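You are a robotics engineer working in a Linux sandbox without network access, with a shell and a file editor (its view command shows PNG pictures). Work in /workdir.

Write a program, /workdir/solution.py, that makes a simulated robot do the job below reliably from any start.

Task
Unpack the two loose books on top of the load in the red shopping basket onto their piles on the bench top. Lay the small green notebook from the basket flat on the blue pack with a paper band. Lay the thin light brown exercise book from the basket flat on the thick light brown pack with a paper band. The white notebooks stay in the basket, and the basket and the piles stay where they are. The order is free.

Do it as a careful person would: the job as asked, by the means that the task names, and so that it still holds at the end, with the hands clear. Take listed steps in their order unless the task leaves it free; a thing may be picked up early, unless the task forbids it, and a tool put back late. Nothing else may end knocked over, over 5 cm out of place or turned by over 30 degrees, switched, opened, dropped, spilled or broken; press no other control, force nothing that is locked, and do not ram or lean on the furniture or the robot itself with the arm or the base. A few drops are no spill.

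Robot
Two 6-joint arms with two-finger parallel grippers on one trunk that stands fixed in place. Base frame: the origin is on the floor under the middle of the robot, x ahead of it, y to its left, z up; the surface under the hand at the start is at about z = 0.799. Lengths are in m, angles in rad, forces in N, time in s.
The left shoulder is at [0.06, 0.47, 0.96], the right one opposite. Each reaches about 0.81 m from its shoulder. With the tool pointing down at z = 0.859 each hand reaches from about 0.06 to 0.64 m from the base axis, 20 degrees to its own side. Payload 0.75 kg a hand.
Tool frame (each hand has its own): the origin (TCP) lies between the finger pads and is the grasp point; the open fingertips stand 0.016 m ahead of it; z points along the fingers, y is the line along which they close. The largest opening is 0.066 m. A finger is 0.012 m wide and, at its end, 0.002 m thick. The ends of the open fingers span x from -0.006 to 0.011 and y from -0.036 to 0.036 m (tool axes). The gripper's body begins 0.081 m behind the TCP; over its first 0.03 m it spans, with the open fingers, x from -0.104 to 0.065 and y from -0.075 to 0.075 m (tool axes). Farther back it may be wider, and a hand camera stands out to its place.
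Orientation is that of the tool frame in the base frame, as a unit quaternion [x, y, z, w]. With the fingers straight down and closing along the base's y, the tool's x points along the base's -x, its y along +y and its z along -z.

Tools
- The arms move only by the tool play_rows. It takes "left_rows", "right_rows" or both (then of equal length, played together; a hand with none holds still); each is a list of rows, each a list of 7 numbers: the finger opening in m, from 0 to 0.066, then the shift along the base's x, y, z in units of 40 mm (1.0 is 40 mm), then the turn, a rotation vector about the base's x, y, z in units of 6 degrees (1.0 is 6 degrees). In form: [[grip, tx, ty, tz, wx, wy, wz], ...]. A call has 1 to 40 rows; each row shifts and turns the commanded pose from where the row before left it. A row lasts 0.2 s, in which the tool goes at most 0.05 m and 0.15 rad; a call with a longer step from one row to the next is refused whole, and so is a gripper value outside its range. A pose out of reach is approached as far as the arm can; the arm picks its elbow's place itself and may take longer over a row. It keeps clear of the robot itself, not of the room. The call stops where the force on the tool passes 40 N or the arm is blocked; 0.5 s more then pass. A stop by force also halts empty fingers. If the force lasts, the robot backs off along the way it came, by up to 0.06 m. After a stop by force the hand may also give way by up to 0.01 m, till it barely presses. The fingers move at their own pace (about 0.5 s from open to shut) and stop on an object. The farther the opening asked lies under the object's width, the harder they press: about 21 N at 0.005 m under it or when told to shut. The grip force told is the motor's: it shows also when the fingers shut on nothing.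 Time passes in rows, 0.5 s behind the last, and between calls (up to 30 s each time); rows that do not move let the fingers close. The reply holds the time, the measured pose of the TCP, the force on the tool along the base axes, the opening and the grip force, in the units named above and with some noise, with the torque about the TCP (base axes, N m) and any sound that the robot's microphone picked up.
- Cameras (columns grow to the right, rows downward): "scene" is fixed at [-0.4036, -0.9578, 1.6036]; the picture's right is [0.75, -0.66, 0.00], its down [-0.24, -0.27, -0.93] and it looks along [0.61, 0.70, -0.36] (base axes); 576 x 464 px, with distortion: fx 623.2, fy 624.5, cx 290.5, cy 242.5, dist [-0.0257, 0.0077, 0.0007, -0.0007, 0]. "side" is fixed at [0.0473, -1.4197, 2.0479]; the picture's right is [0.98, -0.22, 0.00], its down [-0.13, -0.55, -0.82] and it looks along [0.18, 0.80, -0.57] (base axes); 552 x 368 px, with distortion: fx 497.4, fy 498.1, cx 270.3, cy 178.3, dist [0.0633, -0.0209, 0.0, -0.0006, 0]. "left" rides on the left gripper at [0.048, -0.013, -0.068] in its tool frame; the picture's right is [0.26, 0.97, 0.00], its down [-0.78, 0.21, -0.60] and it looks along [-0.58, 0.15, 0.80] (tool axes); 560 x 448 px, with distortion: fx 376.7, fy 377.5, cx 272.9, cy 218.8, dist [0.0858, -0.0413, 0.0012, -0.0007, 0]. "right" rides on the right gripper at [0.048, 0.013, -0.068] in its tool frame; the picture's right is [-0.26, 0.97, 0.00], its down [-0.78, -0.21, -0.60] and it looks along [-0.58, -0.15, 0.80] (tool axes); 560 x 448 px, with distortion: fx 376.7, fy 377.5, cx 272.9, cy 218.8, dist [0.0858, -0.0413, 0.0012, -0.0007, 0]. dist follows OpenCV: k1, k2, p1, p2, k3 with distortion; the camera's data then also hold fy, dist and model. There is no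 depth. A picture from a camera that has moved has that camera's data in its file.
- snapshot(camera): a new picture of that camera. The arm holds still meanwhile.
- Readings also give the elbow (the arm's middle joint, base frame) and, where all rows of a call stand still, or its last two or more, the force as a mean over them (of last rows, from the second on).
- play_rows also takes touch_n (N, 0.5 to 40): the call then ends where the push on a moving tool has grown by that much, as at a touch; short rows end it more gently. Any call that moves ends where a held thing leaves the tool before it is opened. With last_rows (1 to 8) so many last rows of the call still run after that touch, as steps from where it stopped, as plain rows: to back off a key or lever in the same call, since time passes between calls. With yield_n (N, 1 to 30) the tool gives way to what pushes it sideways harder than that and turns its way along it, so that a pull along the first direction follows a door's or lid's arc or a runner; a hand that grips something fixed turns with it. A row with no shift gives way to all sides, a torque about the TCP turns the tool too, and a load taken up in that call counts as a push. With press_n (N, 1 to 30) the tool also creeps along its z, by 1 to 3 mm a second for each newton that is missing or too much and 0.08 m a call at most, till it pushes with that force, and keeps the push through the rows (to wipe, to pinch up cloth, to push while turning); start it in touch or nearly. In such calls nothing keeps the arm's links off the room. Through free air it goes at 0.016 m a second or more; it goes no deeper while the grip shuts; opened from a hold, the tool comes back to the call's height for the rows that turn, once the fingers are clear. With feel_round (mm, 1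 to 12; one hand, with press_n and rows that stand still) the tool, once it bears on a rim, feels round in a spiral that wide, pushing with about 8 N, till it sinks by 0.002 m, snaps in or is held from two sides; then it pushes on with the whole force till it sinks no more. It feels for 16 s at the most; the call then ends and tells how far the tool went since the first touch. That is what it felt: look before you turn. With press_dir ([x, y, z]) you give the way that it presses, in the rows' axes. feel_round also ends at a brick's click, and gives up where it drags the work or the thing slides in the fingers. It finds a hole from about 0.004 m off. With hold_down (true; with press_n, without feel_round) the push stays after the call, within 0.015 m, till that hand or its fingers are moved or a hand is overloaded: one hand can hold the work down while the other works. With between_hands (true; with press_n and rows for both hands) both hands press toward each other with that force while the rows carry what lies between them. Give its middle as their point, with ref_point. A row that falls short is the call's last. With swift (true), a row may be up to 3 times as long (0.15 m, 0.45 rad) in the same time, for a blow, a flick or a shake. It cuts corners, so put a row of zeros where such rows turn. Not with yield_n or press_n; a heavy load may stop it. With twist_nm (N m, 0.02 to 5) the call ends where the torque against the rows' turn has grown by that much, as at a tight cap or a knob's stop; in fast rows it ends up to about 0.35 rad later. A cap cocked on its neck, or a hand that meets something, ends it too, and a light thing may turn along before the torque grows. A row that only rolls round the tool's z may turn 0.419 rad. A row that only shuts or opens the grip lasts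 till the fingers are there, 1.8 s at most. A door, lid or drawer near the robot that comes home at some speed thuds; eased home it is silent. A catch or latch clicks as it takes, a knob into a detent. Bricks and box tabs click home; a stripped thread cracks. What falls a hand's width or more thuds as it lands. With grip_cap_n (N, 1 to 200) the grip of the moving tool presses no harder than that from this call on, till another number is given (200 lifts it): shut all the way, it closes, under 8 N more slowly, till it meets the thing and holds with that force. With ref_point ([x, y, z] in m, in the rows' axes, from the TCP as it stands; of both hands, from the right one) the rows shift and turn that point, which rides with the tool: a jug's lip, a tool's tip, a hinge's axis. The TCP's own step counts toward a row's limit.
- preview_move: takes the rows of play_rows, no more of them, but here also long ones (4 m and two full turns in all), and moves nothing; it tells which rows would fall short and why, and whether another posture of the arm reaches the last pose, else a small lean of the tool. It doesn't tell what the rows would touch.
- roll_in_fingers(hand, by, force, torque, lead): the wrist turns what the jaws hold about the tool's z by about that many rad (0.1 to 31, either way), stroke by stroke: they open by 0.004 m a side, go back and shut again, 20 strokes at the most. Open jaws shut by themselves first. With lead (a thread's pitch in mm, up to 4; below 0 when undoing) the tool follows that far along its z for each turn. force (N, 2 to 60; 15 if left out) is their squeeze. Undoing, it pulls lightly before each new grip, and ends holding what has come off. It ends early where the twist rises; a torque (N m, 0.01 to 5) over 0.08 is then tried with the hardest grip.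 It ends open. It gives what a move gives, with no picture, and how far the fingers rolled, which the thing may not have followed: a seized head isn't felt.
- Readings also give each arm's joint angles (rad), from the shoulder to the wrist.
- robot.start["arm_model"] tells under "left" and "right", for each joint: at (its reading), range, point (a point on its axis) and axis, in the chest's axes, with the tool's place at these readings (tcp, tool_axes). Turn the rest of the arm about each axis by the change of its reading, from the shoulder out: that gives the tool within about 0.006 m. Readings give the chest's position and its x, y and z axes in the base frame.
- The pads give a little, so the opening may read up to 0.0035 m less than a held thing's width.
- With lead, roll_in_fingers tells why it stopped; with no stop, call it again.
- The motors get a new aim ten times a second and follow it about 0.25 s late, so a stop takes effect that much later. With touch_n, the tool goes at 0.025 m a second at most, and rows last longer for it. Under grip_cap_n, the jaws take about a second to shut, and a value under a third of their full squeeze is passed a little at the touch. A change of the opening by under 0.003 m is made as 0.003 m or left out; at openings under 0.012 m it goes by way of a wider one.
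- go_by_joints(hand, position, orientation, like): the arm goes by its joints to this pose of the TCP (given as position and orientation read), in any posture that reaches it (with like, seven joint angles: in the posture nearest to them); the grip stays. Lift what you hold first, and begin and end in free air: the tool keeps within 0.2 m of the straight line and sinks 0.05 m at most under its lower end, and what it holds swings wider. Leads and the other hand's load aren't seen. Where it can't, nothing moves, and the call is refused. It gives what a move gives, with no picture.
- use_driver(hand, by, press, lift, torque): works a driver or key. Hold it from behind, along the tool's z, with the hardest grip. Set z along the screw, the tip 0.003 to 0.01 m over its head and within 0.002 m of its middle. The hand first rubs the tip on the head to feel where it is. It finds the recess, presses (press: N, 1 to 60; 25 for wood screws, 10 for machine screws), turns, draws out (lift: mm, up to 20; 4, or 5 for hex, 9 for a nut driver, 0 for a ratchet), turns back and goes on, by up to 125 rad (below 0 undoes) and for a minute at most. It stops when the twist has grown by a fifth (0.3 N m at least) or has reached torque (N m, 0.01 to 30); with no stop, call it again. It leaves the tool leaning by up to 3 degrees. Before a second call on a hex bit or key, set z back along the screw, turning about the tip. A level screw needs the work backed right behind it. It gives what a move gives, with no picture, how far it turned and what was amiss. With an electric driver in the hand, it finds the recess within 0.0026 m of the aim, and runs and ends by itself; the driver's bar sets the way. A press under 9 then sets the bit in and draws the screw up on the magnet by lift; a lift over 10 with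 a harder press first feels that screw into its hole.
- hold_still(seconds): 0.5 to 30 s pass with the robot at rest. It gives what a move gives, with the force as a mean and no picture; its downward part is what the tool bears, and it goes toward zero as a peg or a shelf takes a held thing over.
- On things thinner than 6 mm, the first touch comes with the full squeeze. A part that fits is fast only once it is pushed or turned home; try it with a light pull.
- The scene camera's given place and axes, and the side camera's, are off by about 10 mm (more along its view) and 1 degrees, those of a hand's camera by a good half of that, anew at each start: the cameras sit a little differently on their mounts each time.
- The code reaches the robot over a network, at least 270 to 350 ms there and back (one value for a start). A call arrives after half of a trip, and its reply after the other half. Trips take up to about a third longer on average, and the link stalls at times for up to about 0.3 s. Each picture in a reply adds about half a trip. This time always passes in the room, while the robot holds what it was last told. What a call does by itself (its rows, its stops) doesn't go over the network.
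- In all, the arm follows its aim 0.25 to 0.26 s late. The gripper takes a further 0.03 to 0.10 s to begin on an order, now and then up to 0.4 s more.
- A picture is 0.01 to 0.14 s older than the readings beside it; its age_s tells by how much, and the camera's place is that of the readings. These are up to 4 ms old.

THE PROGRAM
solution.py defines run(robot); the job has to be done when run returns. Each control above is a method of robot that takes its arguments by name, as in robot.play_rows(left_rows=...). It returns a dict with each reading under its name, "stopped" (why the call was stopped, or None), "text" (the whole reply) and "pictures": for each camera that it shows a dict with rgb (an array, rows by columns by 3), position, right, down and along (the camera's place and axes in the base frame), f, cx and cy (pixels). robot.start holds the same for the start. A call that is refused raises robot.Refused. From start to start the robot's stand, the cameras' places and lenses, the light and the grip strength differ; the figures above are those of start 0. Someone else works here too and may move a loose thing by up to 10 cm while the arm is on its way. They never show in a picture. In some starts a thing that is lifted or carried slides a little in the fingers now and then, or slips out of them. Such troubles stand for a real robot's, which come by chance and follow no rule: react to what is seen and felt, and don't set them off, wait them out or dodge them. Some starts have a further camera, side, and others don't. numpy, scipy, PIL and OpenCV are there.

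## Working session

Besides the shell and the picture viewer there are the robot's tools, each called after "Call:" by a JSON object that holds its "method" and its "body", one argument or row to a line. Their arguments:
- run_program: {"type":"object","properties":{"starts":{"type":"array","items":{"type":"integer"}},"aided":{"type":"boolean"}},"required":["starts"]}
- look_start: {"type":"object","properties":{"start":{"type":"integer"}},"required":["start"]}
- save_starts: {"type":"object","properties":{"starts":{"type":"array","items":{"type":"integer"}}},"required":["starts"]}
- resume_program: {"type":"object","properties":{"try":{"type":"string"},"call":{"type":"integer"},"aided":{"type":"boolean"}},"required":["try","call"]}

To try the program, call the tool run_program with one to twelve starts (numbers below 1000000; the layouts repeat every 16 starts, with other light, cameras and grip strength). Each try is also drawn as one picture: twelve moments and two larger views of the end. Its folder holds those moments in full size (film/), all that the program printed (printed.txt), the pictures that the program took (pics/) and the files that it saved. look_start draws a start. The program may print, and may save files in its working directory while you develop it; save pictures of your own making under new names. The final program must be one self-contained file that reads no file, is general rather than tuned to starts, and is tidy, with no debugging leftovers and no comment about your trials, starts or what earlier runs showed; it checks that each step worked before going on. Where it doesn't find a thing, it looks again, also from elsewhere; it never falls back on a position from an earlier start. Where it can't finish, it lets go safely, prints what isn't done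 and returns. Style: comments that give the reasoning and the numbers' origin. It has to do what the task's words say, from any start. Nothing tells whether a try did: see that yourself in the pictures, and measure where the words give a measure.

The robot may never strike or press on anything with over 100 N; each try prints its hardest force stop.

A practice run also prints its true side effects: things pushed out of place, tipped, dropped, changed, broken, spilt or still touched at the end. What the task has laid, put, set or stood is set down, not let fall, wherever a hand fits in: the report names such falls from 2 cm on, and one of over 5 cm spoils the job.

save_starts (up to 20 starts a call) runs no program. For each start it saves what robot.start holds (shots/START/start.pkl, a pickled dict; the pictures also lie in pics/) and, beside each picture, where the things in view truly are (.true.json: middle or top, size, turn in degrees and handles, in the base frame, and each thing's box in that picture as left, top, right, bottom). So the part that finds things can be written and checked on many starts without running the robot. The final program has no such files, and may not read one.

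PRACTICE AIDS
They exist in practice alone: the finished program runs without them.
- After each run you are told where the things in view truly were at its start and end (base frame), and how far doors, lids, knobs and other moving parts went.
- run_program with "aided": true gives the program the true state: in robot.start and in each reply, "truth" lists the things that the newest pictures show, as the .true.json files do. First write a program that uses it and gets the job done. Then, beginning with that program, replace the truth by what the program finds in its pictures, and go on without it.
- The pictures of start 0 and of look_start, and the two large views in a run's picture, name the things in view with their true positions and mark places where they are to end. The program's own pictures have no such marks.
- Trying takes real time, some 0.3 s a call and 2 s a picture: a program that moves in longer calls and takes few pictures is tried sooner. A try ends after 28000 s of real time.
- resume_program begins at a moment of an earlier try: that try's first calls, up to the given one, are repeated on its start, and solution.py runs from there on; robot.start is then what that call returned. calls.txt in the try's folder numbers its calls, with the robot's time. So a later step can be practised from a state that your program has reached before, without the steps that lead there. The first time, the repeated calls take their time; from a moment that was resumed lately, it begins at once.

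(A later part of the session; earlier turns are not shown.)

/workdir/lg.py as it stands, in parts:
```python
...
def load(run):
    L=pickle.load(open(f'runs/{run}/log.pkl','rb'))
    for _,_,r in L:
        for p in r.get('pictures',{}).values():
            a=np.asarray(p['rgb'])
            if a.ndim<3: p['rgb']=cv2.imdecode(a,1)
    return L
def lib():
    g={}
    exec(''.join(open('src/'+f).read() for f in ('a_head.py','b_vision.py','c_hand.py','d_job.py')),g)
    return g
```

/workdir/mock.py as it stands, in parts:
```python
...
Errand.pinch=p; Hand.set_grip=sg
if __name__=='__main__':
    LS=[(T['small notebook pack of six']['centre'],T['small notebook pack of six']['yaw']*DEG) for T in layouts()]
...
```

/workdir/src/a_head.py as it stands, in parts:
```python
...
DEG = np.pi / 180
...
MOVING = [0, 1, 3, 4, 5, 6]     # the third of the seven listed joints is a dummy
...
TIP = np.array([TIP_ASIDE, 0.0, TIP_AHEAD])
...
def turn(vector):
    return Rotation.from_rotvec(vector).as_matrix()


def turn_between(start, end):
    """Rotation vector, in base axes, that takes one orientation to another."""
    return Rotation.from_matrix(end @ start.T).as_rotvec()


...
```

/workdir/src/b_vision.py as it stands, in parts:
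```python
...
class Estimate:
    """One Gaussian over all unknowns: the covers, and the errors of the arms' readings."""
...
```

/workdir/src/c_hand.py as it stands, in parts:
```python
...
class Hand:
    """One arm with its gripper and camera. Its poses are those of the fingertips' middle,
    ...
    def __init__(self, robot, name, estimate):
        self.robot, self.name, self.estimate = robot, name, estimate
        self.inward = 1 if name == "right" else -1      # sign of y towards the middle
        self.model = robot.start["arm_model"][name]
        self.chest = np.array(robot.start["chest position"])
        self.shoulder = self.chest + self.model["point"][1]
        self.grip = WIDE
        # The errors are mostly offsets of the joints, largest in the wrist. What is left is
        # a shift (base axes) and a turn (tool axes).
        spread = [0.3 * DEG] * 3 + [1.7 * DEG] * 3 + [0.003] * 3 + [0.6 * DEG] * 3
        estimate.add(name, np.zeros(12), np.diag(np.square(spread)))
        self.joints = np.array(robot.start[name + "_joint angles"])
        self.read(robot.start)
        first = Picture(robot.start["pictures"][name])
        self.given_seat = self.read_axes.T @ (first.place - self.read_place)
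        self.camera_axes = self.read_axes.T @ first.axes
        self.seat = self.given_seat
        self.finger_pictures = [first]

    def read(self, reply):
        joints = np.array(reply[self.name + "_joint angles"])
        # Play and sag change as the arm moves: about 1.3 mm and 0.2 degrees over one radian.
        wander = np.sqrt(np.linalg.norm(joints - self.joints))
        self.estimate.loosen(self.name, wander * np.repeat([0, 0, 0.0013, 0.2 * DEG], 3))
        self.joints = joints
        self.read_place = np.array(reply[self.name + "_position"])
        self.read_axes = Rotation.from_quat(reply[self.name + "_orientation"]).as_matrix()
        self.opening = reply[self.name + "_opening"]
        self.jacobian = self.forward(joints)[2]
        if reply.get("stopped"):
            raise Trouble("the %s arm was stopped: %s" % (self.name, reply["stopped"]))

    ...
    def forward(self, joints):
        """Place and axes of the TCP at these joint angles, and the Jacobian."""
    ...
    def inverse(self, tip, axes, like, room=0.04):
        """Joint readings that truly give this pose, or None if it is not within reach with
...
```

View /workdir/runs/011_start15/film.png

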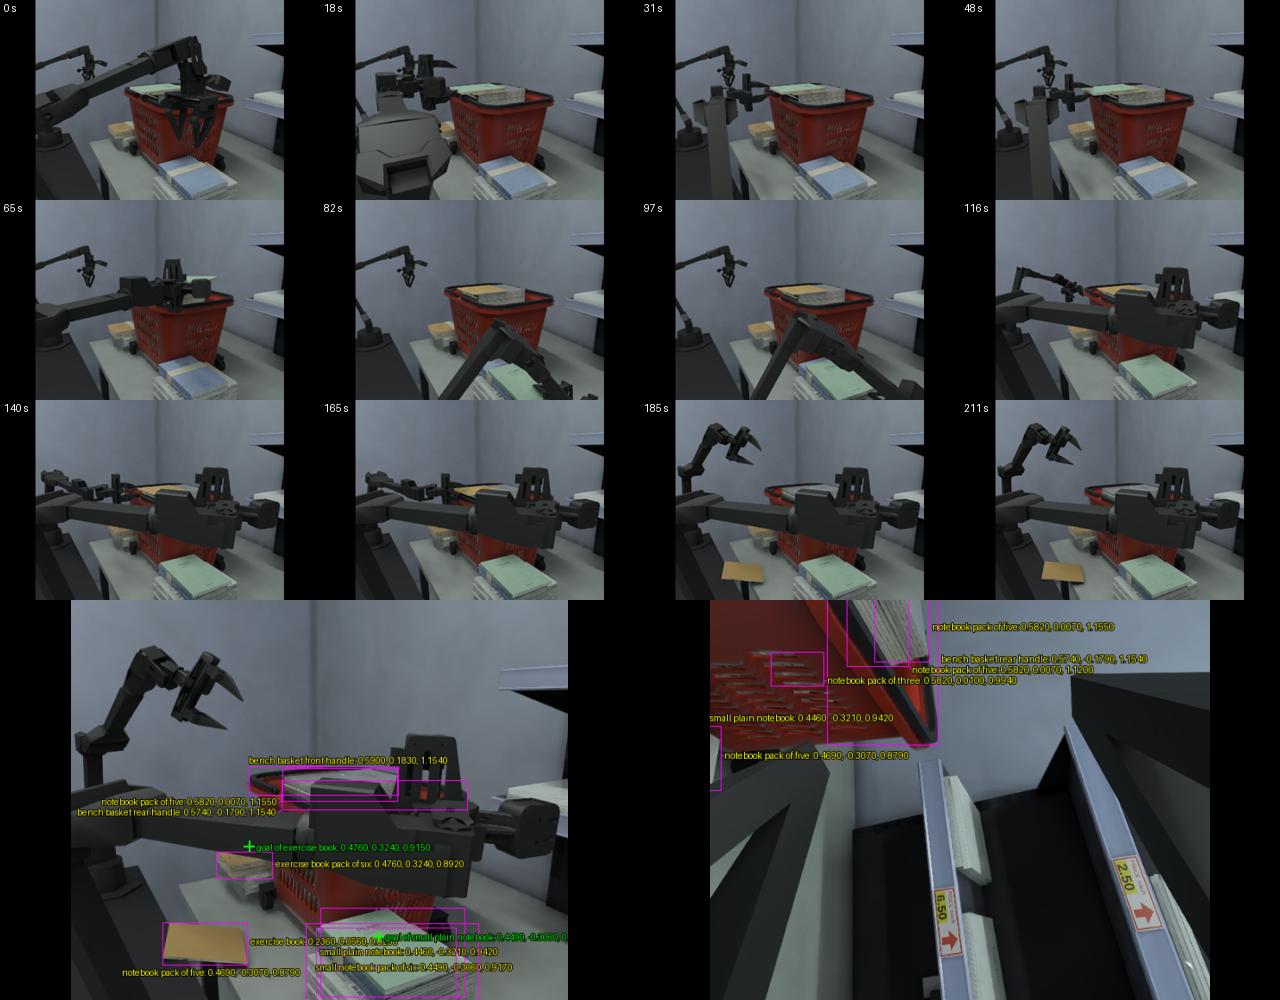

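```bash
cd /workdir && cat lg.py && cat > show.py <<'E'
from lg import *
import sys
np.set_printoptions(precision=1,suppress=True,linewidth=200)
L=load(sys.argv[1]); a,b=map(int,sys.argv[2:4])
for i in range(a,min(b+1,len(L))):
    n,kw,r=L[i]
    if 'refused' in r: print(i,n,'refused'); continue
    if n=='snapshot': print(i,'snap'); continue
    h=kw.get('hand') or [k[:-5] for k in kw if k.endswith('_rows')][0]
    d=''
    if n=='play_rows':
        R=np.array(kw[h+'_rows']); d='%dr g%.0f d%s'%(len(R),R[0,0]*1000,R[:,1:4].sum(0)*40)
    print(i,'t%.1f'%r['t'],h[0],n[:4],d,'p',np.array(r[h+'_position'])*1000,'F',np.array(r[h+'_contact_force']),'o%.1f f%.0f'%(r[h+'_opening']*1000,r[h+'_finger_force']),r.get('stopped') or '')
E
python3 show.py 011_start15 98 134; python3 show.py 011_start2 124 134
```

```text
import pickle, cv2, numpy as np
def load(run):
    L=pickle.load(open(f'runs/{run}/log.pkl','rb'))
    for _,_,r in L:
        for p in r.get('pictures',{}).values():
            a=np.asarray(p['rgb'])
            if a.ndim<3: p['rgb']=cv2.imdecode(a,1)
    return L
def lib():
    g={}
    exec(''.join(open('src/'+f).read() for f in ('a_head.py','b_vision.py','c_hand.py','d_job.py')),g)
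    return g
98 snap
99 t137.8 l play 2r g23 d[ 9.9 -0.1 -8.6] p [ 391.4    9.4 1186.5] F [-3.5  8.7 -0.1] o23.5 f0 
100 t138.8 l play 1r g23 d[ 2.9  0.1 -2.3] p [ 395.     9.5 1186.4] F [-0.6 -2.6  5.6] o23.5 f0 
101 t139.8 l play 1r g23 d[-0.7  0.  -2.2] p [ 395.1    9.2 1184.2] F [ 1.3 -2.7  5.7] o23.5 f0 
102 t141.0 l play 2r g23 d[11.2 -0.3 -0. ] p [ 404.6    8.4 1179.2] F [-7.8 18.7 -5.6] o23.5 f0 
103 t142.0 l play 1r g23 d[1.7 0.5 5. ] p [ 407.6    7.6 1180.1] F [-4.2  8.  -3.6] o23.5 f0 
104 t143.1 l play 1r g23 d[-1.3  1.3  4.1] p [ 407.8    8.8 1182.4] F [-3.8 15.7 -5. ] o23.5 f0 
105 t144.3 l play 2r g23 d[14.5 -0.6  1.8] p [ 419.4   10.2 1190.2] F [-8.9 19.5 -6.4] o23.5 f0 
106 t145.3 l play 1r g23 d[ 2.9 -2.  -6. ] p [ 422.3    8.  1186.5] F [-5.4 10.8 -0.9] o23.5 f0 
107 t146.3 l play 1r g23 d[-0.   0.2 -2.3] p [ 423.1    8.4 1186.7] F [-3.1  2.3  2.7] o23.5 f0 
108 t147.5 l play 2r g23 d[12.2 -0.8 -2.5] p [ 431.4    6.5 1182.2] F [-11.6  18.1  -3.1] o23.0 f0 
109 t148.5 l play 1r g23 d[3.9 1.1 2. ] p [ 434.3    5.4 1182.7] F [-14.2  19.2  -5.1] o23.2 f0 
110 t149.5 l play 1r g23 d[1.  2.2 1.5] p [ 438.7    8.3 1184.3] F [ 0.8 -4.1  5.3] o23.5 f0 
111 t151.0 l play 2r g0 d[0. 0. 0.] p [ 441.     9.8 1183.7] F [-2.2  2.5  0.7] o4.4 f29 
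112 snap
113 t152.8 l play 3r g0 d[-5.7 -2.4  9.5] p [ 438.1    8.  1187.3] F [-6.3 19.5 -6.9] o4.4 f28 
114 t154.6 l play 5r g0 d[-33.5   1.    6.1] p [ 407.4    0.2 1180.4] F [  8.8 -22.4   3. ] o4.4 f29 
115 t156.1 l play 3r g0 d[-2.7  8.7 13.2] p [ 404.     7.9 1192.7] F [  9.7 -22.3   2.4] o4.4 f29 
116 t157.5 l play 3r g0 d[  0.7   1.1 -13.6] p [ 403.     9.8 1180.9] F [  9.5 -22.2   2.2] o4.4 f28 
117 t158.9 l play 2r g19 d[0. 0. 0.] p [ 402.5   10.8 1180.5] F [  5.6 -17.3  -0.4] o19.3 f0 
118 snap
119 t160.8 l play 3r g23 d[17.5 -2.5  3.6] p [ 416.7   12.9 1192.6] F [-1.7  1.  -2.3] o23.5 f1 
120 t162.0 l play 2r g23 d[ 3.2 -4.6 -8.4] p [ 418.7   10.6 1191.6] F [-7.2 19.7 -6.5] o23.5 f0 
121 t163.0 l play 1r g23 d[ 1.2 -2.3 -7.4] p [ 420.3    9.9 1188.2] F [-4.2  6.4 -0.1] o23.5 f0 
122 t164.2 l play 2r g23 d[15.  -2.3 -4. ] p [ 433.     7.4 1183. ] F [-9.7 19.  -3.8] o23.0 f0 
123 t165.2 l play 1r g23 d[2.3 0.2 1.1] p [ 436.6    7.4 1183.7] F [-9.3 18.7 -4. ] o23.2 f0 
124 t166.7 l play 2r g0 d[0. 0. 0.] p [ 438.1    7.1 1181.7] F [-6.9 14.1  0.6] o4.4 f29 
125 snap
126 t168.8 l play 4r g0 d[ 0.  0. 20.] p [ 438.6    6.7 1199. ] F [-9.  18.  -7.2] o4.4 f29 
127 t170.6 l play 5r g0 d[ 0.  0. 40.] p [ 438.9    6.2 1240.9] F [ -9.3  22.  -10.1] o9.9 f2 
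128 snap
129 t172.5 l play 3r g29 d[0. 0. 8.] p [ 438.7    6.  1249.9] F [-9.3 22.7 -9.8] o29.4 f0 
130 t175.3 l play 10r g29 d[-89.9   4.2  15. ] p [ 352.3   -0.8 1249.5] F [  5.8 -25.    7.4] o29.4 f0 
131 t176.7 l play 3r g29 d[ 0.  0. 50.] p [ 350.2   10.3 1316.9] F [ -3.2  23.1 -14.8] o29.2 f0 
132 t179.1 l go_b  p [ 275.9  249.9 1266.9] F [  1.2 -10.2   7.5] o29.2 f0 
133 t180.6 l play 2r g66 d[0. 0. 0.] p [ 275.7  250.4 1266.9] F [ 3.5 -5.5  3.3] o66.0 f0 
134 snap
124 t178.5 l play 2r g0 d[0. 0. 0.] p [ 477.3   28.7 1178. ] F [-11.   18.3   0.7] o4.3 f33 
125 snap
126 t180.7 l play 4r g0 d[ 0.  0. 20.] p [ 478.7   28.  1194.9] F [-9.6 17.  -6.9] o4.3 f33 
127 t182.6 l play 5r g0 d[ 0.  0. 40.] p [ 479.    26.8 1237.7] F [-10.3  19.7  -8.5] o5.4 f3 
128 snap
129 t185.4 l go_b  p [ 277.8  248.7 1259.9] F [  4.6 -10.8   5.8] o4.3 f33 
130 go_by_joints refused
131 t188.7 l go_b  p [ 433.   296.9 1260.6] F [-10.5   1.4  -8.2] o4.3 f33 
132 t191.5 l go_b  p [ 336.3  484.5 1249.9] F [-5.  -8.8 -8.2] o4.3 f33 
133 snap
134 t194.2 l go_b  p [ 550.   539.1 1064.2] F [-16.3 -10.1  -0.4] o4.3 f33 
```

```bash
cd /workdir && for s in 2 10 12 13 14; do echo == $s; grep -E "^(pinch|draw_out|lift|carry|slide_in|set_down|let_go|push)|exerc" runs/011_start$s/out.txt | grep -v " r \[" | tail -n +4 | cut -c1-130; done; OMP_NUM_THREADS=1 python3 mock.py 24
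```

```text
== 2
   #103 fit l exerc ok e023 chi 1 559 16 1180 yaw -6.3 178x170 T 553 12 top 1181 yaw -7 tilt 0 L172
pinch #112 t161 l [ 492.   22. 1182.] open 0.0043 T 553 12 top 1185 yaw -7 tilt 1 L172 rel [ 3.  1. 62.] -1
draw_out #119 t171 l [ 458.   28. 1180.] open 0.0192 T 520 19 top 1181 yaw -7 tilt 0 L172 
pinch #125 t178 l [ 491.   23. 1181.] open 0.0043 T 530 16 top 1185 yaw -6 tilt 1 L172 rel [ 3.  1. 40.] 1
lift #128 t183 l [ 493.   22. 1241.] open 0.0054 T 533 15 top 1244 yaw -6 tilt 0 L172 rel [ 3.  1. 41.] 1
carry #133 t192 l [ 340.  469. 1246.] open 0.0043 T 366 432 top 1250 yaw -56 tilt 1 L172 rel [ 0. -1. 45.] -1
slide_in #140 t202 l [549. 425. 936.] open 0.0043 T 548 378 top 939 yaw 265 tilt 1 L172 rel [-5.  1. 47.] 2
set_down #143 t206 l [548. 426. 918.] open 0.0043 T 547 378 top 920 yaw 265 tilt 0 L172 rel [-5.  0. 48.] 2
let_go #147 t212 l [550. 525. 960.] open 0.0659 T 547 378 top 920 yaw 265 tilt 0 L172 
   #149 fit l exerc ok e01 chi 1 547 381 921 yaw -95.1 178x170 T 547 378 top 920 yaw 265 tilt 0 L172
push #157 t227 l [558. 450. 976.] open 0.0659 T 547 367 top 920 yaw 262 tilt 0 L172 
   #159 fit l exerc ok e01 chi 6 546 368 921 yaw -97.4 178x170 T 547 367 top 920 yaw 262 tilt 0 L172
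push #167 t240 l [558. 451. 972.] open 0.0659 T 541 364 top 920 yaw 264 tilt 0 L172 
   #169 fit l exerc ok e01 chi 5 541 366 921 yaw -96.1 178x170 T 541 364 top 920 yaw 264 tilt 0 L172
push #177 t254 l [554. 451. 976.] open 0.0659 T 542 359 top 920 yaw 262 tilt 0 L172 
   #179 fit l exerc ok e01 chi 3 542 360 921 yaw -97.4 178x170 T 542 359 top 920 yaw 262 tilt 0 L172
The exercise book lies on the brown pack, 20 mm off its middle.
== 10
   #99 fit l exerc ok e023 chi 0 526 3 1185 yaw -3.3 175x172 T 529 0 top 1186 yaw -4 tilt 0 L177
pinch #109 t157 l [ 459.    7. 1185.] open 0.0046 T 530 0 top 1190 yaw -4 tilt 1 L177 rel [ 3. -0. 71.] -1
draw_out #116 t166 l [ 427.   10. 1184.] open 0.0185 T 497 4 top 1186 yaw -4 tilt 0 L177 
pinch #122 t173 l [ 461.    7. 1188.] open 0.0046 T 505 1 top 1193 yaw -3 tilt 1 L177 rel [ 3. -1. 45.] 1
lift #125 t177 l [ 462.    5. 1247.] open 0.0046 T 506 0 top 1252 yaw -3 tilt 1 L177 rel [ 2. -1. 44.] 1
carry #130 t186 l [ 340.  469. 1245.] open 0.0046 T 369 431 top 1250 yaw -54 tilt 1 L177 rel [-2. -0. 48.] 1
slide_in #136 t196 l [504. 413. 940.] open 0.0046 T 505 368 top 945 yaw 268 tilt 1 L177 rel [-4. -1. 45.] 1
set_down #139 t199 l [503. 413. 921.] open 0.0046 T 505 367 top 926 yaw 268 tilt 0 L177 rel [-5. -1. 46.] 1
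let_go #143 t206 l [506. 510. 963.] open 0.066 T 505 367 top 926 yaw 268 tilt 0 L177 
   #145 fit l exerc ok e01 chi 0 501 371 924 yaw -91.8 175x172 T 505 367 top 926 yaw 268 tilt 0 L177
push #153 t221 l [506. 437. 977.] open 0.066 T 504 342 top 926 yaw 267 tilt 0 L177 
   #155 fit l exerc ok e01 chi 3 500 345 923 yaw -92.8 175x172 T 504 342 top 926 yaw 267 tilt 0 L177
push #163 t234 l [507. 437. 977.] open 0.066 T 504 340 top 926 yaw 267 tilt 0 L177 
   #165 fit l exerc ok e01 chi 2 500 343 923 yaw -93.0 175x172 T 504 340 top 926 yaw 267 tilt 0 L177
push #173 t246 l [507. 437. 977.] open 0.066 T 503 337 top 926 yaw 267 tilt 0 L177 
   #175 fit l exerc ok e02 chi 2 501 342 924 yaw -92.8 175x173 T 503 337 top 926 yaw 267 tilt 0 L177
The exercise book lies on the brown pack, 15 mm off its middle.
== 12
   #119 fit l exerc ok e023 chi 1 574 18 1181 yaw 4.1 189x185 T 566 10 top 1181 yaw 3 tilt 0 L189
pinch #127 t175 l [ 503.   13. 1182.] open 0.005 T 566 10 top 1184 yaw 4 tilt 1 L189 rel [ 4.  2. 63.] 3
draw_out #134 t184 l [ 464.   11. 1180.] open 0.019 T 527 9 top 1181 yaw 4 tilt 0 L189 
pinch #141 t192 l [ 502.   12. 1181.] open 0.0048 T 538 7 top 1184 yaw 5 tilt 1 L189 rel [ 5.  1. 35.] 4
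lift #144 t196 l [ 503.   12. 1240.] open 0.0048 T 539 7 top 1243 yaw 5 tilt 1 L189 rel [ 6.  1. 36.] 4
carry #149 t204 l [ 341.  469. 1246.] open 0.0048 T 364 430 top 1251 yaw -51 tilt 1 L189 rel [ 3.  0. 45.] 4
slide_in #155 t214 l [495. 421. 930.] open 0.0048 T 494 371 top 936 yaw -85 tilt 1 L189 rel [ 2. -1. 50.] 4
set_down #158 t217 l [497. 419. 915.] open 0.0048 T 496 368 top 921 yaw -85 tilt 0 L189 rel [ 1. -2. 50.] 4
let_go #162 t224 l [498. 525. 962.] open 0.066 T 496 371 top 920 yaw -85 tilt 0 L189 
   #164 fit l exerc ok e03 chi 0 502 376 916 yaw -85.1 189x185 T 496 371 top 920 yaw -85 tilt 0 L189
push #172 t238 l [498. 450. 969.] open 0.066 T 500 346 top 920 yaw -87 tilt 0 L189 
   #174 fit l exerc ok e02 chi 2 503 351 916 yaw -86.2 190x186 T 500 346 top 920 yaw -87 tilt 0 L189
push #184 t252 l [497. 450. 968.] open 0.066 T 500 335 top 920 yaw -86 tilt 0 L189 
   #186 fit l exerc ok e023 chi 0 505 340 916 yaw -85.3 190x186 T 500 335 top 920 yaw -86 tilt 0 L189
The exercise book lies on the brown pack, 7 mm off its middle.
== 13
   #96 fit l exerc ok e023 chi 4 545 23 1185 yaw -4.7 179x175 T 552 12 top 1183 yaw -5 tilt 0 L180
pinch #103 t141 l [ 477.   28. 1186.] open 0.0047 T 552 11 top 1188 yaw -6 tilt 1 L180 rel [11.  3. 76.] -1
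draw_out #109 t148 l [ 442.   33. 1184.] open 0.0186 T 518 17 top 1183 yaw -5 tilt 0 L180 
pinch #115 t155 l [ 477.   27. 1185.] open 0.0047 T 529 14 top 1187 yaw -4 tilt 1 L180 rel [ 8.  3. 53.] 1
lift #118 t159 l [ 478.   28. 1247.] open 0.0047 T 531 15 top 1248 yaw -3 tilt 0 L180 rel [ 9.  2. 54.] 1
carry #123 t167 l [ 341.  469. 1245.] open 0.0047 T 374 417 top 1252 yaw -58 tilt 2 L180 rel [ 3. -2. 62.] -3
slide_in #129 t176 l [530. 433. 932.] open 0.0047 T 541 374 top 940 yaw 268 tilt 1 L180 rel [-16.  -3.  57.] 3
set_down #132 t180 l [528. 432. 916.] open 0.0047 T 540 373 top 924 yaw 268 tilt 1 L180 rel [-16.  -3.  58.] 3
let_go #136 t186 l [530. 531. 963.] open 0.0657 T 543 391 top 923 yaw -90 tilt 0 L180 
   #138 fit l exerc ok e01 chi 2 530 399 916 yaw -89.7 180x175 T 543 391 top 923 yaw -90 tilt 0 L180
push #147 t201 l [538. 457. 969.] open 0.0657 T 538 363 top 983 yaw 268 tilt 20 L180 
   #149 fit l exerc ok e0 chi 6 526 372 916 yaw -92.7 180x175 T 538 367 top 923 yaw 267 tilt 0 L180
push #157 t214 l [536. 457. 968.] open 0.0657 T 539 356 top 922 yaw 266 tilt 0 L180 
   #159 fit l exerc ok e02 chi 2 527 363 917 yaw -93.8 180x176 T 539 356 top 922 yaw 266 tilt 0 L180
push #167 t226 l [538. 457. 969.] open 0.0657 T 542 354 top 922 yaw 265 tilt 0 L180 
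   #169 fit l exerc ok e01 chi 2 528 361 917 yaw -94.6 180x176 T 542 354 top 922 yaw 265 tilt 0 L180
The exercise book lies on the brown pack, 17 mm off its middle.
== 14
   #109 fit l exerc ok e023 chi 2 530 -26 1187 yaw -4.8 183x179 T 535 -23 top 1188 yaw -5 tilt 0 L183
pinch #116 t158 l [ 460.  -20. 1188.] open 0.0048 T 535 -24 top 1193 yaw -5 tilt 1 L183 rel [-2.  0. 75.] -0
draw_out #123 t167 l [ 426.  -16. 1187.] open 0.0188 T 500 -19 top 1188 yaw -5 tilt 0 L183 
pinch #129 t175 l [ 461.  -21. 1187.] open 0.0048 T 510 -22 top 1192 yaw -4 tilt 1 L183 rel [-3. -0. 49.] 1
lift #132 t179 l [ 461.  -23. 1247.] open 0.0048 T 511 -24 top 1252 yaw -4 tilt 1 L183 rel [-4. -1. 50.] 1
carry #137 t188 l [ 341.  469. 1245.] open 0.0048 T 367 428 top 1248 yaw -58 tilt 1 L183 rel [ 2.  2. 48.] -3
slide_in #143 t197 l [520. 387. 946.] open 0.0048 T 514 341 top 949 yaw 262 tilt 1 L183 rel [ 2.  2. 46.] -3
set_down #146 t200 l [518. 386. 927.] open 0.0048 T 512 341 top 928 yaw 262 tilt 0 L183 rel [ 2.  2. 46.] -3
let_go #150 t206 l [527. 487. 974.] open 0.0658 T 512 341 top 928 yaw 262 tilt 0 L183 
   #152 fit l exerc ok e01 chi 1 510 342 930 yaw -97.0 182x178 T 512 341 top 928 yaw 262 tilt 0 L183
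push #160 t221 l [517. 415. 984.] open 0.0658 T 514 314 top 927 yaw 264 tilt 0 L183 
   #162 fit l exerc ok e02 chi 1 509 316 930 yaw -95.1 183x179 T 514 314 top 927 yaw 264 tilt 0 L183
The exercise book lies on the brown pack, 15 mm off its middle.
layout 39 [ 0.47 -0.27  0.93] -8 The green notebook lies on the blue pack, 10 mm off its middle.
Trouble: a pose is out of the left arm's reach.

r self.hand.go(np.array([0.29, -self.inward  | wrist 0.10 big 3.1
r hand.settle(self.at_edge(self.depth, above | finger-rim 4(39)
r hand.set_grip(0) | finger-rim 13(39)
r hand.move(self.at_edge(self.depth, 0.012), | finger-rim 13(39) book-load 16(7)
r hand.settle(self.at_edge(self.depth - dist | finger-rim 24(39)
r hand.settle(self.at_edge(self.depth - dist | book-load 12(21)
r hand.set_grip(self.book.thick + 0.014) | finger-rim 23(39)
r hand.settle(self.at_edge(self.depth, above | finger-rim 4(39)
r hand.set_grip(0) | finger-rim 13(39)
r self.hand.shift(0.02 * UP, pace=0.006) | finger-rim 13(39) book-load 16(7)
r self.hand.go(np.array([0.34, -self.inward  | tilt 4 wrist 0.10 big 3.1
r hand.settle(*self.laying(0.02, share * out | finger-blue 21(39)
r self.hand.settle(*self.laying(-0.002, 0, s | finger-blue 10(39) book-blue 4(39)
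r hand.set_grip(thick + 0.016) | finger-blue 10(39)
r hand.move(*self.laying(0.002, self.depth + | finger-blue 10(39)
r hand.settle(pile.point(along, across, abov | finger-blue 12(39)
r hand.move(pile.point(end - 0.025, across,  | finger-blue 12(39)
l self.hand.go(np.array([0.29, -self.inward  | wrist 0.10 big 3.1
l hand.settle(self.at_edge(-0.03, 0.012), ha | finger-rim 17(20)
l hand.settle(self.at_edge(self.depth, above | finger-rim 1(39) finger-load 21(20)
l hand.set_grip(0) | finger-rim 3(20) finger-load 22(20)
l hand.move(self.at_edge(self.depth, 0.012), | finger-rim 3(20) finger-load 22(20) book-rim 19(9) book-load 6(9)
l hand.settle(self.at_edge(self.depth - dist | finger-rim 11(17) book-load 15(20)
l hand.settle(self.at_edge(self.depth - dist | finger-rim 14(20) book-rim 14(29) book-load 1(29)
l hand.set_grip(self.book.thick + 0.014) | finger-rim 8(20)
l hand.settle(self.at_edge(self.depth, above | finger-rim 1(39) finger-load 21(20)
l hand.set_grip(0) | finger-rim 3(20) finger-load 22(20)
l self.hand.shift(0.02 * UP, pace=0.006) | finger-rim 3(20) finger-load 22(20) book-rim 19(29) book-load 6(29)
l self.hand.shift(0.04 * UP, pace=0.01) | finger-rim 21(17)
l self.hand.go(np.array([0.34, -self.inward  | tilt 4 wrist 0.10 big 3.1
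l hand.settle(*self.laying(0.02, share * out | finger-brown 22(17) book-pull 23(39) book-brown 19(17)
l self.hand.settle(*self.laying(-0.002, 0, s | finger-brown 11(17) book-pull 23(39) book-brown -3(17)
l hand.set_grip(thick + 0.016) | finger-brown 3(30)
l hand.move(*self.laying(0.002, self.depth + | finger-brown 3(30)
l hand.settle(pile.point(along, across, abov | finger-brown 24(28)
l hand.move(pile.point(end - 0.025, across,  | finger-brown 24(28)
```

```bash
cd /workdir && python3 show.py 011_start13 124 147; grep -E "brown" runs/011_start13/out.txt;  python3 show.py 011_start12 150 162; python3 show.py 011_start2 138 157
```

```text
124 t169.8 l go_b  p [ 537.7  548.5 1062.5] F [-16.4 -11.3  -0.6] o4.7 f21 
125 t171.6 l play 5r g0 d[  6.1 -20.7 -92.5] p [542.7 528.  971.2] F [-18.9 -10.9   2.5] o4.7 f21 
126 t173.2 l play 4r g0 d[  2.4  -2.7 -33.3] p [543.6 524.8 938.3] F [-16.9  -8.5   5. ] o4.7 f21 
127 t174.8 l play 4r g0 d[  4.6 -37.9  -1.2] p [549.  486.5 936.1] F [-19.2  -8.1   4. ] o4.7 f22 
128 t176.4 l play 4r g0 d[ -1.  -39.1   1.1] p [549.  447.9 934.9] F [-2.8 -0.9  1.6] o4.7 f21 
129 snap
130 t178.5 l play 4r g0 d[ -0.9  -1.5 -19.7] p [548.2 447.1 921. ] F [0.4 0.8 4. ] o4.7 f21 
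131 t179.8 l play 2r g0 d[-0.  -0.7 -6.2] p [548.  446.9 919.2] F [-20.6  -6.4  10.6] o4.7 f21 
132 snap
133 t181.6 l play 2r g21 d[0. 0. 0.] p [547.  445.7 913.5] F [-18.3  -5.4   7.2] o20.5 f0 
134 t184.2 l play 9r g21 d[-2.1 85.   5. ] p [545.1 526.3 909.3] F [-2.5 -2.  -1.6] o20.7 f0 
135 t185.8 l play 4r g66 d[-2.6 21.7 67.2] p [545.  549.4 967.5] F [15.8  9.4 -8.6] o65.7 f0 
136 snap
137 t188.5 l go_b  p [ 554.5  554.4 1035.6] F [-1.7 -1.  -7.5] o65.7 f0 
138 snap
139 t190.2 l go_b  p [555.4 524.6 968.3] F [4.7 1.8 4.6] o65.7 f0 
140 t191.6 l play 3r g66 d[ -0.8  -1.3 -47.6] p [552.3 523.1 920.5] F [0.4 1.  4.7] o65.7 f0 
141 t192.6 l play 1r g66 d[ 2.9  0.5 -1.1] p [554.  522.9 917.1] F [-13.   -5.9   3.7] o65.7 f0 
142 t195.0 l play 8r g66 d[ -2.8 -46.3   2.3] p [550.8 477.6 899.2] F [23.  10.9 -7.7] o65.7 f0 
143 t196.6 l play 4r g66 d[ 0.9 -1.  19.5] p [552.6 476.8 918. ] F [16.5  9.1 -8.3] o65.7 f0 
144 t198.3 l play 5r g66 d[ -3.4 -27.3   1.2] p [549.5 449.6 919.8] F [23.3  9.7 -6.4] o65.7 f0 
145 t199.7 l play 3r g66 d[ 2.  24.8  9.3] p [551.3 469.8 935.5] F [-10.8  -5.9  -4.4] o65.7 f0 
146 t201.1 l play 3r g66 d[ 0.  0. 50.] p [553.3 471.6 975.8] F [-1.7 -1.6 -9.6] o65.7 f0 
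147 snap
   #79 fit l brown ok e012 chi 2 540 343 921 yaw -1.0 210x150 T 531 335 top 917 yaw -5 tilt 0 L210
   #81 fit l brown ok e012 chi 3 526 338 912 yaw -3.2 211x151 T 531 335 top 917 yaw -5 tilt 0 L210
   #83 fit l brown ok e012 chi 1 526 339 914 yaw -3.5 211x150 T 531 335 top 917 yaw -5 tilt 0 L210
   #85 fit l brown ok e012 chi 1 525 340 915 yaw -3.8 210x150 T 531 335 top 917 yaw -5 tilt 0 L210
The exercise book lies on the brown pack, 17 mm off its middle.
150 t206.9 l go_b  p [ 489.6  538.9 1066.1] F [-11.8  -7.2   0.7] o4.8 f29 
151 t208.7 l play 5r g0 d[  8.3 -18.9 -94.9] p [499.8 521.6 971.4] F [-12.3  -8.6   3.5] o4.8 f29 
152 t210.4 l play 4r g0 d[ -0.5  -1.3 -30.5] p [499.3 519.5 941.9] F [-12.4  -6.2   4.9] o4.8 f29 
153 t212.2 l play 5r g0 d[  3.2 -40.7  -1.1] p [501.3 480.4 939. ] F [-2.5 -0.1  2.9] o4.8 f29 
154 t214.0 l play 5r g0 d[  0.1 -43.6   1.8] p [500.6 437.6 938.1] F [-5.6 -2.3  1.7] o4.8 f29 
155 snap
156 t216.2 l play 4r g0 d[  0.9  -1.  -19.3] p [501.3 435.2 924.5] F [-12.8  -3.1   5.9] o4.8 f29 
157 t217.4 l play 2r g0 d[ 0.4  1.4 -5.7] p [502.7 435.3 923.3] F [-14.2  -5.1  10.8] o4.8 f29 
158 snap
159 t219.3 l play 2r g21 d[0. 0. 0.] p [503.  435.3 919.4] F [-12.7  -4.4   6.5] o20.9 f0 
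160 t222.0 l play 9r g21 d[-3.1 88.4  3.4] p [499.8 519.2 915.4] F [-5.1 -3.4  1.1] o20.9 f0 
161 t223.6 l play 4r g66 d[-2.  19.8 65.3] p [498.8 542.  969.9] F [10.5  6.4 -7.7] o66.0 f0 
162 snap
138 t201.2 l play 4r g0 d[ -0.4 -37.8   1.6] p [557.1 441.1 938.1] F [-8.4 -2.2  3.1] o4.3 f33 
139 t202.3 l play 1r g0 d[ 0.4 -0.2  3.2] p [557.5 440.2 940. ] F [-22.3  -6.7   4.5] o4.3 f32 
140 snap
141 t204.7 l play 5r g0 d[ -0.1   0.7 -20.7] p [556.9 440.3 922.5] F [-18.8  -6.3   5.9] o4.3 f33 
142 t205.8 l play 1r g0 d[ 0.6  0.6 -3.3] p [557.  440.5 921.3] F [-17.6  -3.5   8.7] o4.3 f33 
143 snap
144 t207.8 l play 2r g21 d[0. 0. 0.] p [558.1 440.3 919.9] F [-13.8  -5.2   5.3] o21.3 f0 
145 t210.5 l play 9r g21 d[-2.9 84.6  3.3] p [556.3 525.6 920.3] F [-9.9 -5.4  3.3] o21.3 f0 
146 t212.2 l play 4r g66 d[-3.  14.6 60.9] p [556.  541.4 962.8] F [13.4  6.6 -7.9] o65.9 f0 
147 snap
148 t215.2 l go_b  p [ 563.8  546.2 1034.7] F [-0.2 -0.4 -8. ] o65.9 f0 
149 snap
150 t217.1 l go_b  p [564.6 504.1 972.2] F [5.  2.6 4.6] o65.9 f0 
151 t218.5 l play 3r g66 d[  0.3  -1.2 -48.2] p [564.1 502.7 924.8] F [4.6 2.1 4. ] o65.9 f0 
152 t220.8 l play 7r g66 d[ -3.7 -40.2  -0.8] p [558.1 462.8 900.1] F [25.1  9.5 -7.6] o65.9 f0 
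153 t222.5 l play 4r g66 d[ 2.6 -0.3 23.8] p [560.7 462.1 920.8] F [ 1.7  0.3 -7.8] o65.9 f0 
154 t224.1 l play 4r g66 d[ -2.5 -20.1   3.2] p [559.5 443.8 926.2] F [24.5  8.7 -6.2] o65.9 f0 
155 t225.6 l play 3r g66 d[ 1.6 23.   7.8] p [561.3 462.4 942.3] F [-11.6  -5.3  -4.1] o65.9 f0 
156 t227.1 l play 3r g66 d[ 0.  0. 50.] p [562.9 463.9 981.3] F [-1.4 -1.3 -8.2] o65.9 f0 
157 snap
```

```bash
cd /workdir && cat > fric.py <<'E'
from lg import *
import sys
G=lib(); globals().update(G)
np.set_printoptions(precision=1,suppress=True,linewidth=200)
class R: pass
def data(run):
    L=load(run); r=R(); r.start=L[0][2]; e=Estimate(); H={n:Hand(r,n,e) for n in ('left','right')}
    cmd={}; q={n:np.array(r.start[n+'_joint angles']) for n in H}; out=[]
    for i,(n,kw,rep) in enumerate(L):
        if 'refused' in rep or n in('start','snapshot'): continue
        hn=kw.get('hand') or [k[:-5] for k in kw if k.endswith('_rows')][0]; h=H[hn]
        if n=='go_by_joints': cmd[hn]=(np.array(kw['position']),Rotation.from_quat(kw['orientation']).as_matrix())
        else:
            p,a=cmd[hn]
            for row in kw[hn+'_rows']: p=p+np.array(row[1:4])*.04; a=turn(np.array(row[4:])*6*DEG)@a
            cmd[hn]=(p,a)
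        qq=np.array(rep[hn+'_joint angles']); J=h.forward(qq)[2]
        P=np.array(rep[hn+'_position']); A=Rotation.from_quat(rep[hn+'_orientation']).as_matrix()
        qc=h.inverse(cmd[hn][0]+cmd[hn][1]@TIP,cmd[hn][1],qq,room=-1); qr=h.inverse(P+A@TIP,A,qq,room=-1)
        tau=J.T@np.r_[rep[hn+'_contact_force'],rep[hn+'_torque']]
        out.append((i,hn,n,(qq-q[hn])[MOVING],(qc-qr)[MOVING],tau,(qr-qq)[MOVING])); q[hn]=qq
    return out
if __name__=='__main__':
    import matplotlib; matplotlib.use('Agg'); import matplotlib.pyplot as plt
    runs=sys.argv[1:]
    fig,ax=plt.subplots(2,6,figsize=(18,7))
    for k,run in enumerate(runs):
        D=data(run)
        for hn,m in (('left','.'),('right','x')):
            d=[x for x in D if x[1]==hn and x[2]=='play_rows']
            dq,lag,tau=[np.array([x[c] for x in d]) for c in (3,4,5)]
            for j in range(6):
                ax[0,j].plot(np.clip(dq[:,j],-.1,.1),lag[:,j],m,c='C%d'%k,ms=4); ax[1,j].plot(tau[:,j],lag[:,j],m,c='C%d'%k,ms=4)
    for a in ax.flat: a.grid()
    plt.tight_layout(); plt.savefig('v/m.png',dpi=80)
E
python3 fric.py 011_start2 011_start10 011_start12 011_start13 011_start14 011_start15
```

```text
Traceback (most recent call last):
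  File "/workdir/fric.py", line 24, in <module>
    import matplotlib; matplotlib.use('Agg'); import matplotlib.pyplot as plt
    ^^^^^^^^^^^^^^^^^
ModuleNotFoundError: No module named 'matplotlib'
```

View /workdir/v/m.png

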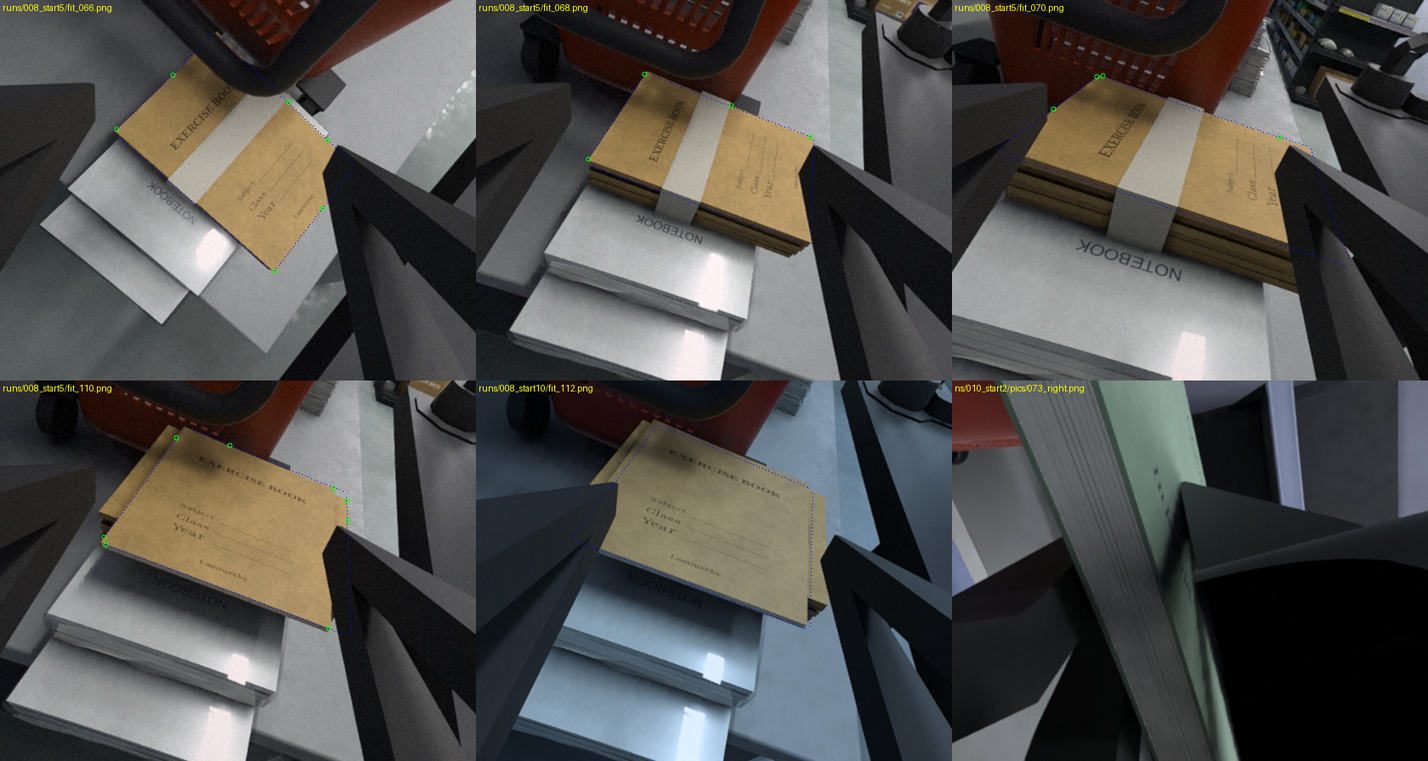

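```bash
cd /workdir && python3 - <<'E'
s=open('fric.py').read()
s=s[:s.index("if __name__")]+'''if __name__=='__main__':
    runs=sys.argv[1:]; W=250; im=np.full((2*W,6*W,3),255,np.uint8); cols=[(255,0,0),(0,160,0),(0,0,255),(200,0,200),(0,160,200),(0,0,0),(160,160,0),(120,120,120)]
    def pt(r,j,x,y,c,left):
        p=(int(j*W+W/2+np.clip(x,-1,1)*W*.47),int(r*W+W/2-np.clip(y,-1,1)*W*.47)); cv2.circle(im,p,2 if left else 1,c,1)
    for j in range(6):
        cv2.line(im,(j*W,0),(j*W,2*W),(0,0,0)); cv2.line(im,(j*W+W//2,0),(j*W+W//2,2*W),(200,200,200))
    for r in range(2):
        for y in (-.5,0,.5): cv2.line(im,(0,int(r*W+W/2-y*W*.47)),(6*W,int(r*W+W/2-y*W*.47)),(200,200,200))
    for k,run in enumerate(runs):
        for i,hn,n,dq,lag,tau,_ in data(run):
            if n=='play_rows':
                for j in range(6): pt(0,j,dq[j]/.06,lag[j]/.04,cols[k],hn=='left'); pt(1,j,tau[j]/(4 if j<3 else .5),lag[j]/.04,cols[k],hn=='left')
    cv2.imwrite('v/m.png',im)
'''
open('fric.py','w').write(s)
E
python3 fric.py 011_start2 011_start10 011_start12 011_start13 011_start14 011_start15
```

```text
(no output)
```

View /workdir/v/m.png

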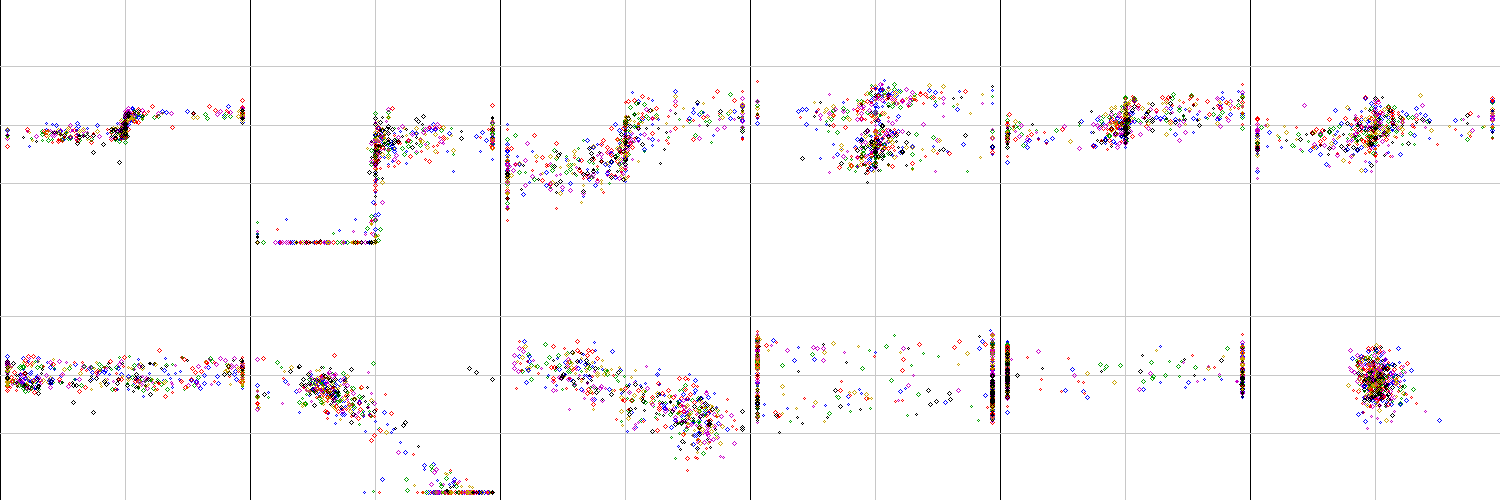

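```bash
cd /workdir && python3 - <<'E'
from fric import *
for i,hn,n,dq,lag,tau,e in data('011_start2'):
    if hn=='left' and i>103: print(i,n[0],'dq',(dq*1000).round().astype(int),'lag',(lag*1000).round().astype(int),'tau',tau[:3])
E
```

```text
104 p dq [-14  21  -7  -3  18  16] lag [  0  -3 -10 -12   2   3] tau [-2.2 -2.   1.4]
105 p dq [-4  9 -4 -2  3  0] lag [ -2  -7  -8 -14   4   3] tau [-2.6 -1.5  2.6]
106 p dq [-2  0 -3 -2  2 -2] lag [ -2 -13  -2 -15   3   7] tau [-2.5 -1.1  2.4]
107 p dq [-24  10 -19  -3  23  -5] lag [  0  -9  -5 -13   6   9] tau [-3.2 -1.8  2.4]
108 p dq [ 0  2 -4  0  5  0] lag [  2  -5 -10  -7   1   6] tau [-2.5 -2.1  1.2]
109 p dq [-24  31 -40   3  26  -7] lag [ -1  -1 -21   0   2  -8] tau [-3.  -1.8  2.4]
110 p dq [-25  30 -52  12  26 -25] lag [ -1   0 -24   3  -3 -13] tau [-3.  -2.2  2.3]
111 p dq [  0   4  -7  13   0 -12] lag [ -1  -6 -13  -9  -1   0] tau [-1.1 -2.7  0.2]
113 p dq [  0   0 -18  12   0 -30] lag [ -3 -13 -19  -2   0  -8] tau [-2.5  0.3  3.5]
114 p dq [ 51 -40  77  -7 -51  20] lag [  3 -44  -2  -5  -6  -4] tau [ 3.5  3.7 -1.8]
115 p dq [  7 -30  14  10  -6 -20] lag [  3 -46  -5  -3  -5  -6] tau [ 2.8  4.1 -1.5]
116 p dq [  0  -5  35 -19   0  41] lag [  1 -42   4 -10  -5   1] tau [ 3.8  3.4 -2. ]
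117 p dq [  0   0   9 -10   0  19] lag [ -1 -35   2  -8  -3   0] tau [ 3.2  2.7 -2.2]
118 p dq [0 0 1 0 0 2] lag [ -1 -35   2  -7  -3  -1] tau [ 0.1  0.3 -0.1]
120 p dq [-30   8 -40   0  20  -7] lag [ -2  -6 -16 -11   3   2] tau [-3.5 -1.4  2.8]
121 p dq [  0  27 -15  -9   4   7] lag [ -2  -1 -21  -5   4  -3] tau [-3.2 -1.9  2.4]
122 p dq [  0  10 -16   5   0  -6] lag [-3 -8 -8 -7  6 -1] tau [-3.5 -1.3  2.9]
123 p dq [-28  19 -28   2  35 -14] lag [ -4  -3 -20   2   2  -8] tau [-3.  -1.7  2.5]
124 p dq [ 0  4 -5  7  0 -1] lag [ -3  -4 -18  -6  -2  -8] tau [-3.  -5.1  0.4]
126 p dq [ -3   1 -61  45   2 -81] lag [ -2  -9 -16  -7   1  -4] tau [-3.  -0.5  3.2]
127 p dq [   0    7 -151   94   -2 -169] lag [ -1  -7 -13  -8  -4  -4] tau [-3.4 -1.2  2.9]
129 g dq [ 370 -984 1014  -40 -313   40] lag [  2 -26   6 -13   4  -3] tau [ 1.7  2.  -1.9]
131 g dq [-1140    89   -20   -47  1531    58] lag [ -6   0 -15  12  11 -16] tau [1.  0.3 4. ]
132 g dq [-1150    89   -39   -26  1546    22] lag [ -2   3 -13   8   5   1] tau [ 2.  -1.3  2.1]
134 g dq [ 295 1035 -728  -85   41 -302] lag [  4  -5 -16   5   6  -6] tau [ 3.5 -1.8  2. ]
135 p dq [  71  271 -186  -86  134 -132] lag [  3  -7  -7   0   3 -16] tau [ 4.2 -1.9  2. ]
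136 p dq [  0  52   0 -35 -10 -77] lag [ 1 -4 -1  5 -5 -6] tau [-1.1 -1.7 -1.2]
137 p dq [ 75   2  10   2 -14   2] lag [ 1 -1 -8 10  2  3] tau [-0.7 -1.  -1. ]
138 p dq [77  3  0  3  0  7] lag [  1  -4 -15  12   6   3] tau [ 1.4 -1.3  0.6]
139 p dq [ 2  2 -9  0  5  3] lag [  0  -5 -17  13   8   2] tau [ 3.7 -1.8  2.3]
141 p dq [  0  38 -10  -7   0 -28] lag [ -2  -3 -13   8   1 -10] tau [ 3.8 -1.8  2. ]
142 p dq [ 0  4  0  0  0 -5] lag [ -3  -2 -12   4  -6 -15] tau [ 2.7 -3.   1.4]
144 p dq [ 0  0  0 -3 -7 -9] lag [ -3  -3 -12   5   1  -9] tau [ 3.2 -1.8  1.3]
145 p dq [-171    0   -5    0    0   13] lag [ -2 -14   0   7   0 -10] tau [ 2.3 -1.1  1.1]
146 p dq [-30 -75   7  42  16  99] lag [ -2 -56   8   5   3  -2] tau [-2.6  3.7 -0.4]
148 g dq [  21  -95 -285 -189   22 1864] lag [  3 -48 -19   0   3  10] tau [-0.   3.7  1.6]
150 g dq [  94   86   30  -92    2 -197] lag [ 3 -1 -4  3  3 -3] tau [-0.9 -2.  -1.5]
151 p dq [   4   63   38  -39  -40 -107] lag [ 1 -3  4  5 -6 -7] tau [-0.7 -1.9 -1.4]
152 p dq [  61  -37  173    2 -103  -54] lag [  3 -51   2   9  -3  -2] tau [-4.6  2.2 -3.3]
153 p dq [  3 -43   2   4  -2   9] lag [  2 -52  -7  12   0  -1] tau [-0.2  3.5  1.1]
154 p dq [ 32 -41  56  12 -37 -17] lag [  5 -54   5  11  -5   0] tau [-4.7  2.2 -3.3]
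155 p dq [-33   2 -60   0  48  26] lag [ -2 -31 -10   5   2   3] tau [2.4 2.  2.7]
156 p dq [ -2 -35 -66  31  54 111] lag [ -1 -49 -15  11   4   8] tau [0.5 3.6 1.7]
158 g dq [-152    4 -171   77   75  234] lag [ -2 -49 -15   7   3   5] tau [0.4 3.2 1.6]
160 g dq [ 108   63   75  -89  -21 -211] lag [  2  -6   6   1  -2 -10] tau [-0.3 -2.3 -1.5]
161 p dq [   0   57   54  -35  -49 -120] lag [ 2 -5  2  0 -5 -5] tau [-1.2 -2.1 -1.6]
162 p dq [ 53 -17 124  -2 -82 -32] lag [  6 -53   6   8  -4  -3] tau [-4.5  1.9 -3.6]
163 p dq [  7 -42   7  11  -4   0] lag [  4 -53  -5  10   2   5] tau [-1.7  3.  -0.5]
164 p dq [ 19 -25  26   7 -15   2] lag [  5 -57  11  10  -7  -2] tau [-4.7  2.  -3.4]
165 p dq [-35   0 -54   0  47  21] lag [  0 -31 -14   2   2   6] tau [2.7 1.7 2.7]
166 p dq [  0 -31 -65  28  49 113] lag [  0 -53 -18  12   7   8] tau [-0.1  3.5  1.6]
168 g dq [-152   -4 -172   77   76  229] lag [ -2 -45 -18  12   5   8] tau [0.  3.1 1.7]
170 g dq [ 108   34  136  -96  -33 -246] lag [ 1 -8  9  2 -4 -4] tau [-0.7 -1.6 -1.2]
171 p dq [   2   55   54  -37  -50 -103] lag [ 1 -3  5  5 -8 -9] tau [-0.9 -2.  -1.5]
172 p dq [ 51  -3 110   9 -79 -33] lag [  3 -52   6  11  -4  -9] tau [-4.4  1.8 -3.2]
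173 p dq [  1 -49   3   7  -2  -4] lag [  3 -51  -3  10   1   1] tau [-4.6  2.1 -3.4]
174 p dq [ 21 -23  33   3 -22   0] lag [  4 -51   2  12   1   0] tau [-4.6  2.4 -3.3]
175 p dq [-31  -1 -57   2  50  28] lag [ -5 -26 -16   3   9   2] tau [2.6 1.1 2.5]
176 p dq [ -4 -30 -75  31  60 117] lag [ -2 -52  -9   7   4   2] tau [0.5 3.9 1.9]
178 g dq [-148    4 -215   82   80  246] lag [ -3 -34  -3   9  -1  -1] tau [2.7 1.2 2.1]
180 g dq [ -347 -1198  1206   360  -180 -1433] lag [ -1 -21   2  11  -3 -10] tau [-1.9  2.5 -1.4]
```

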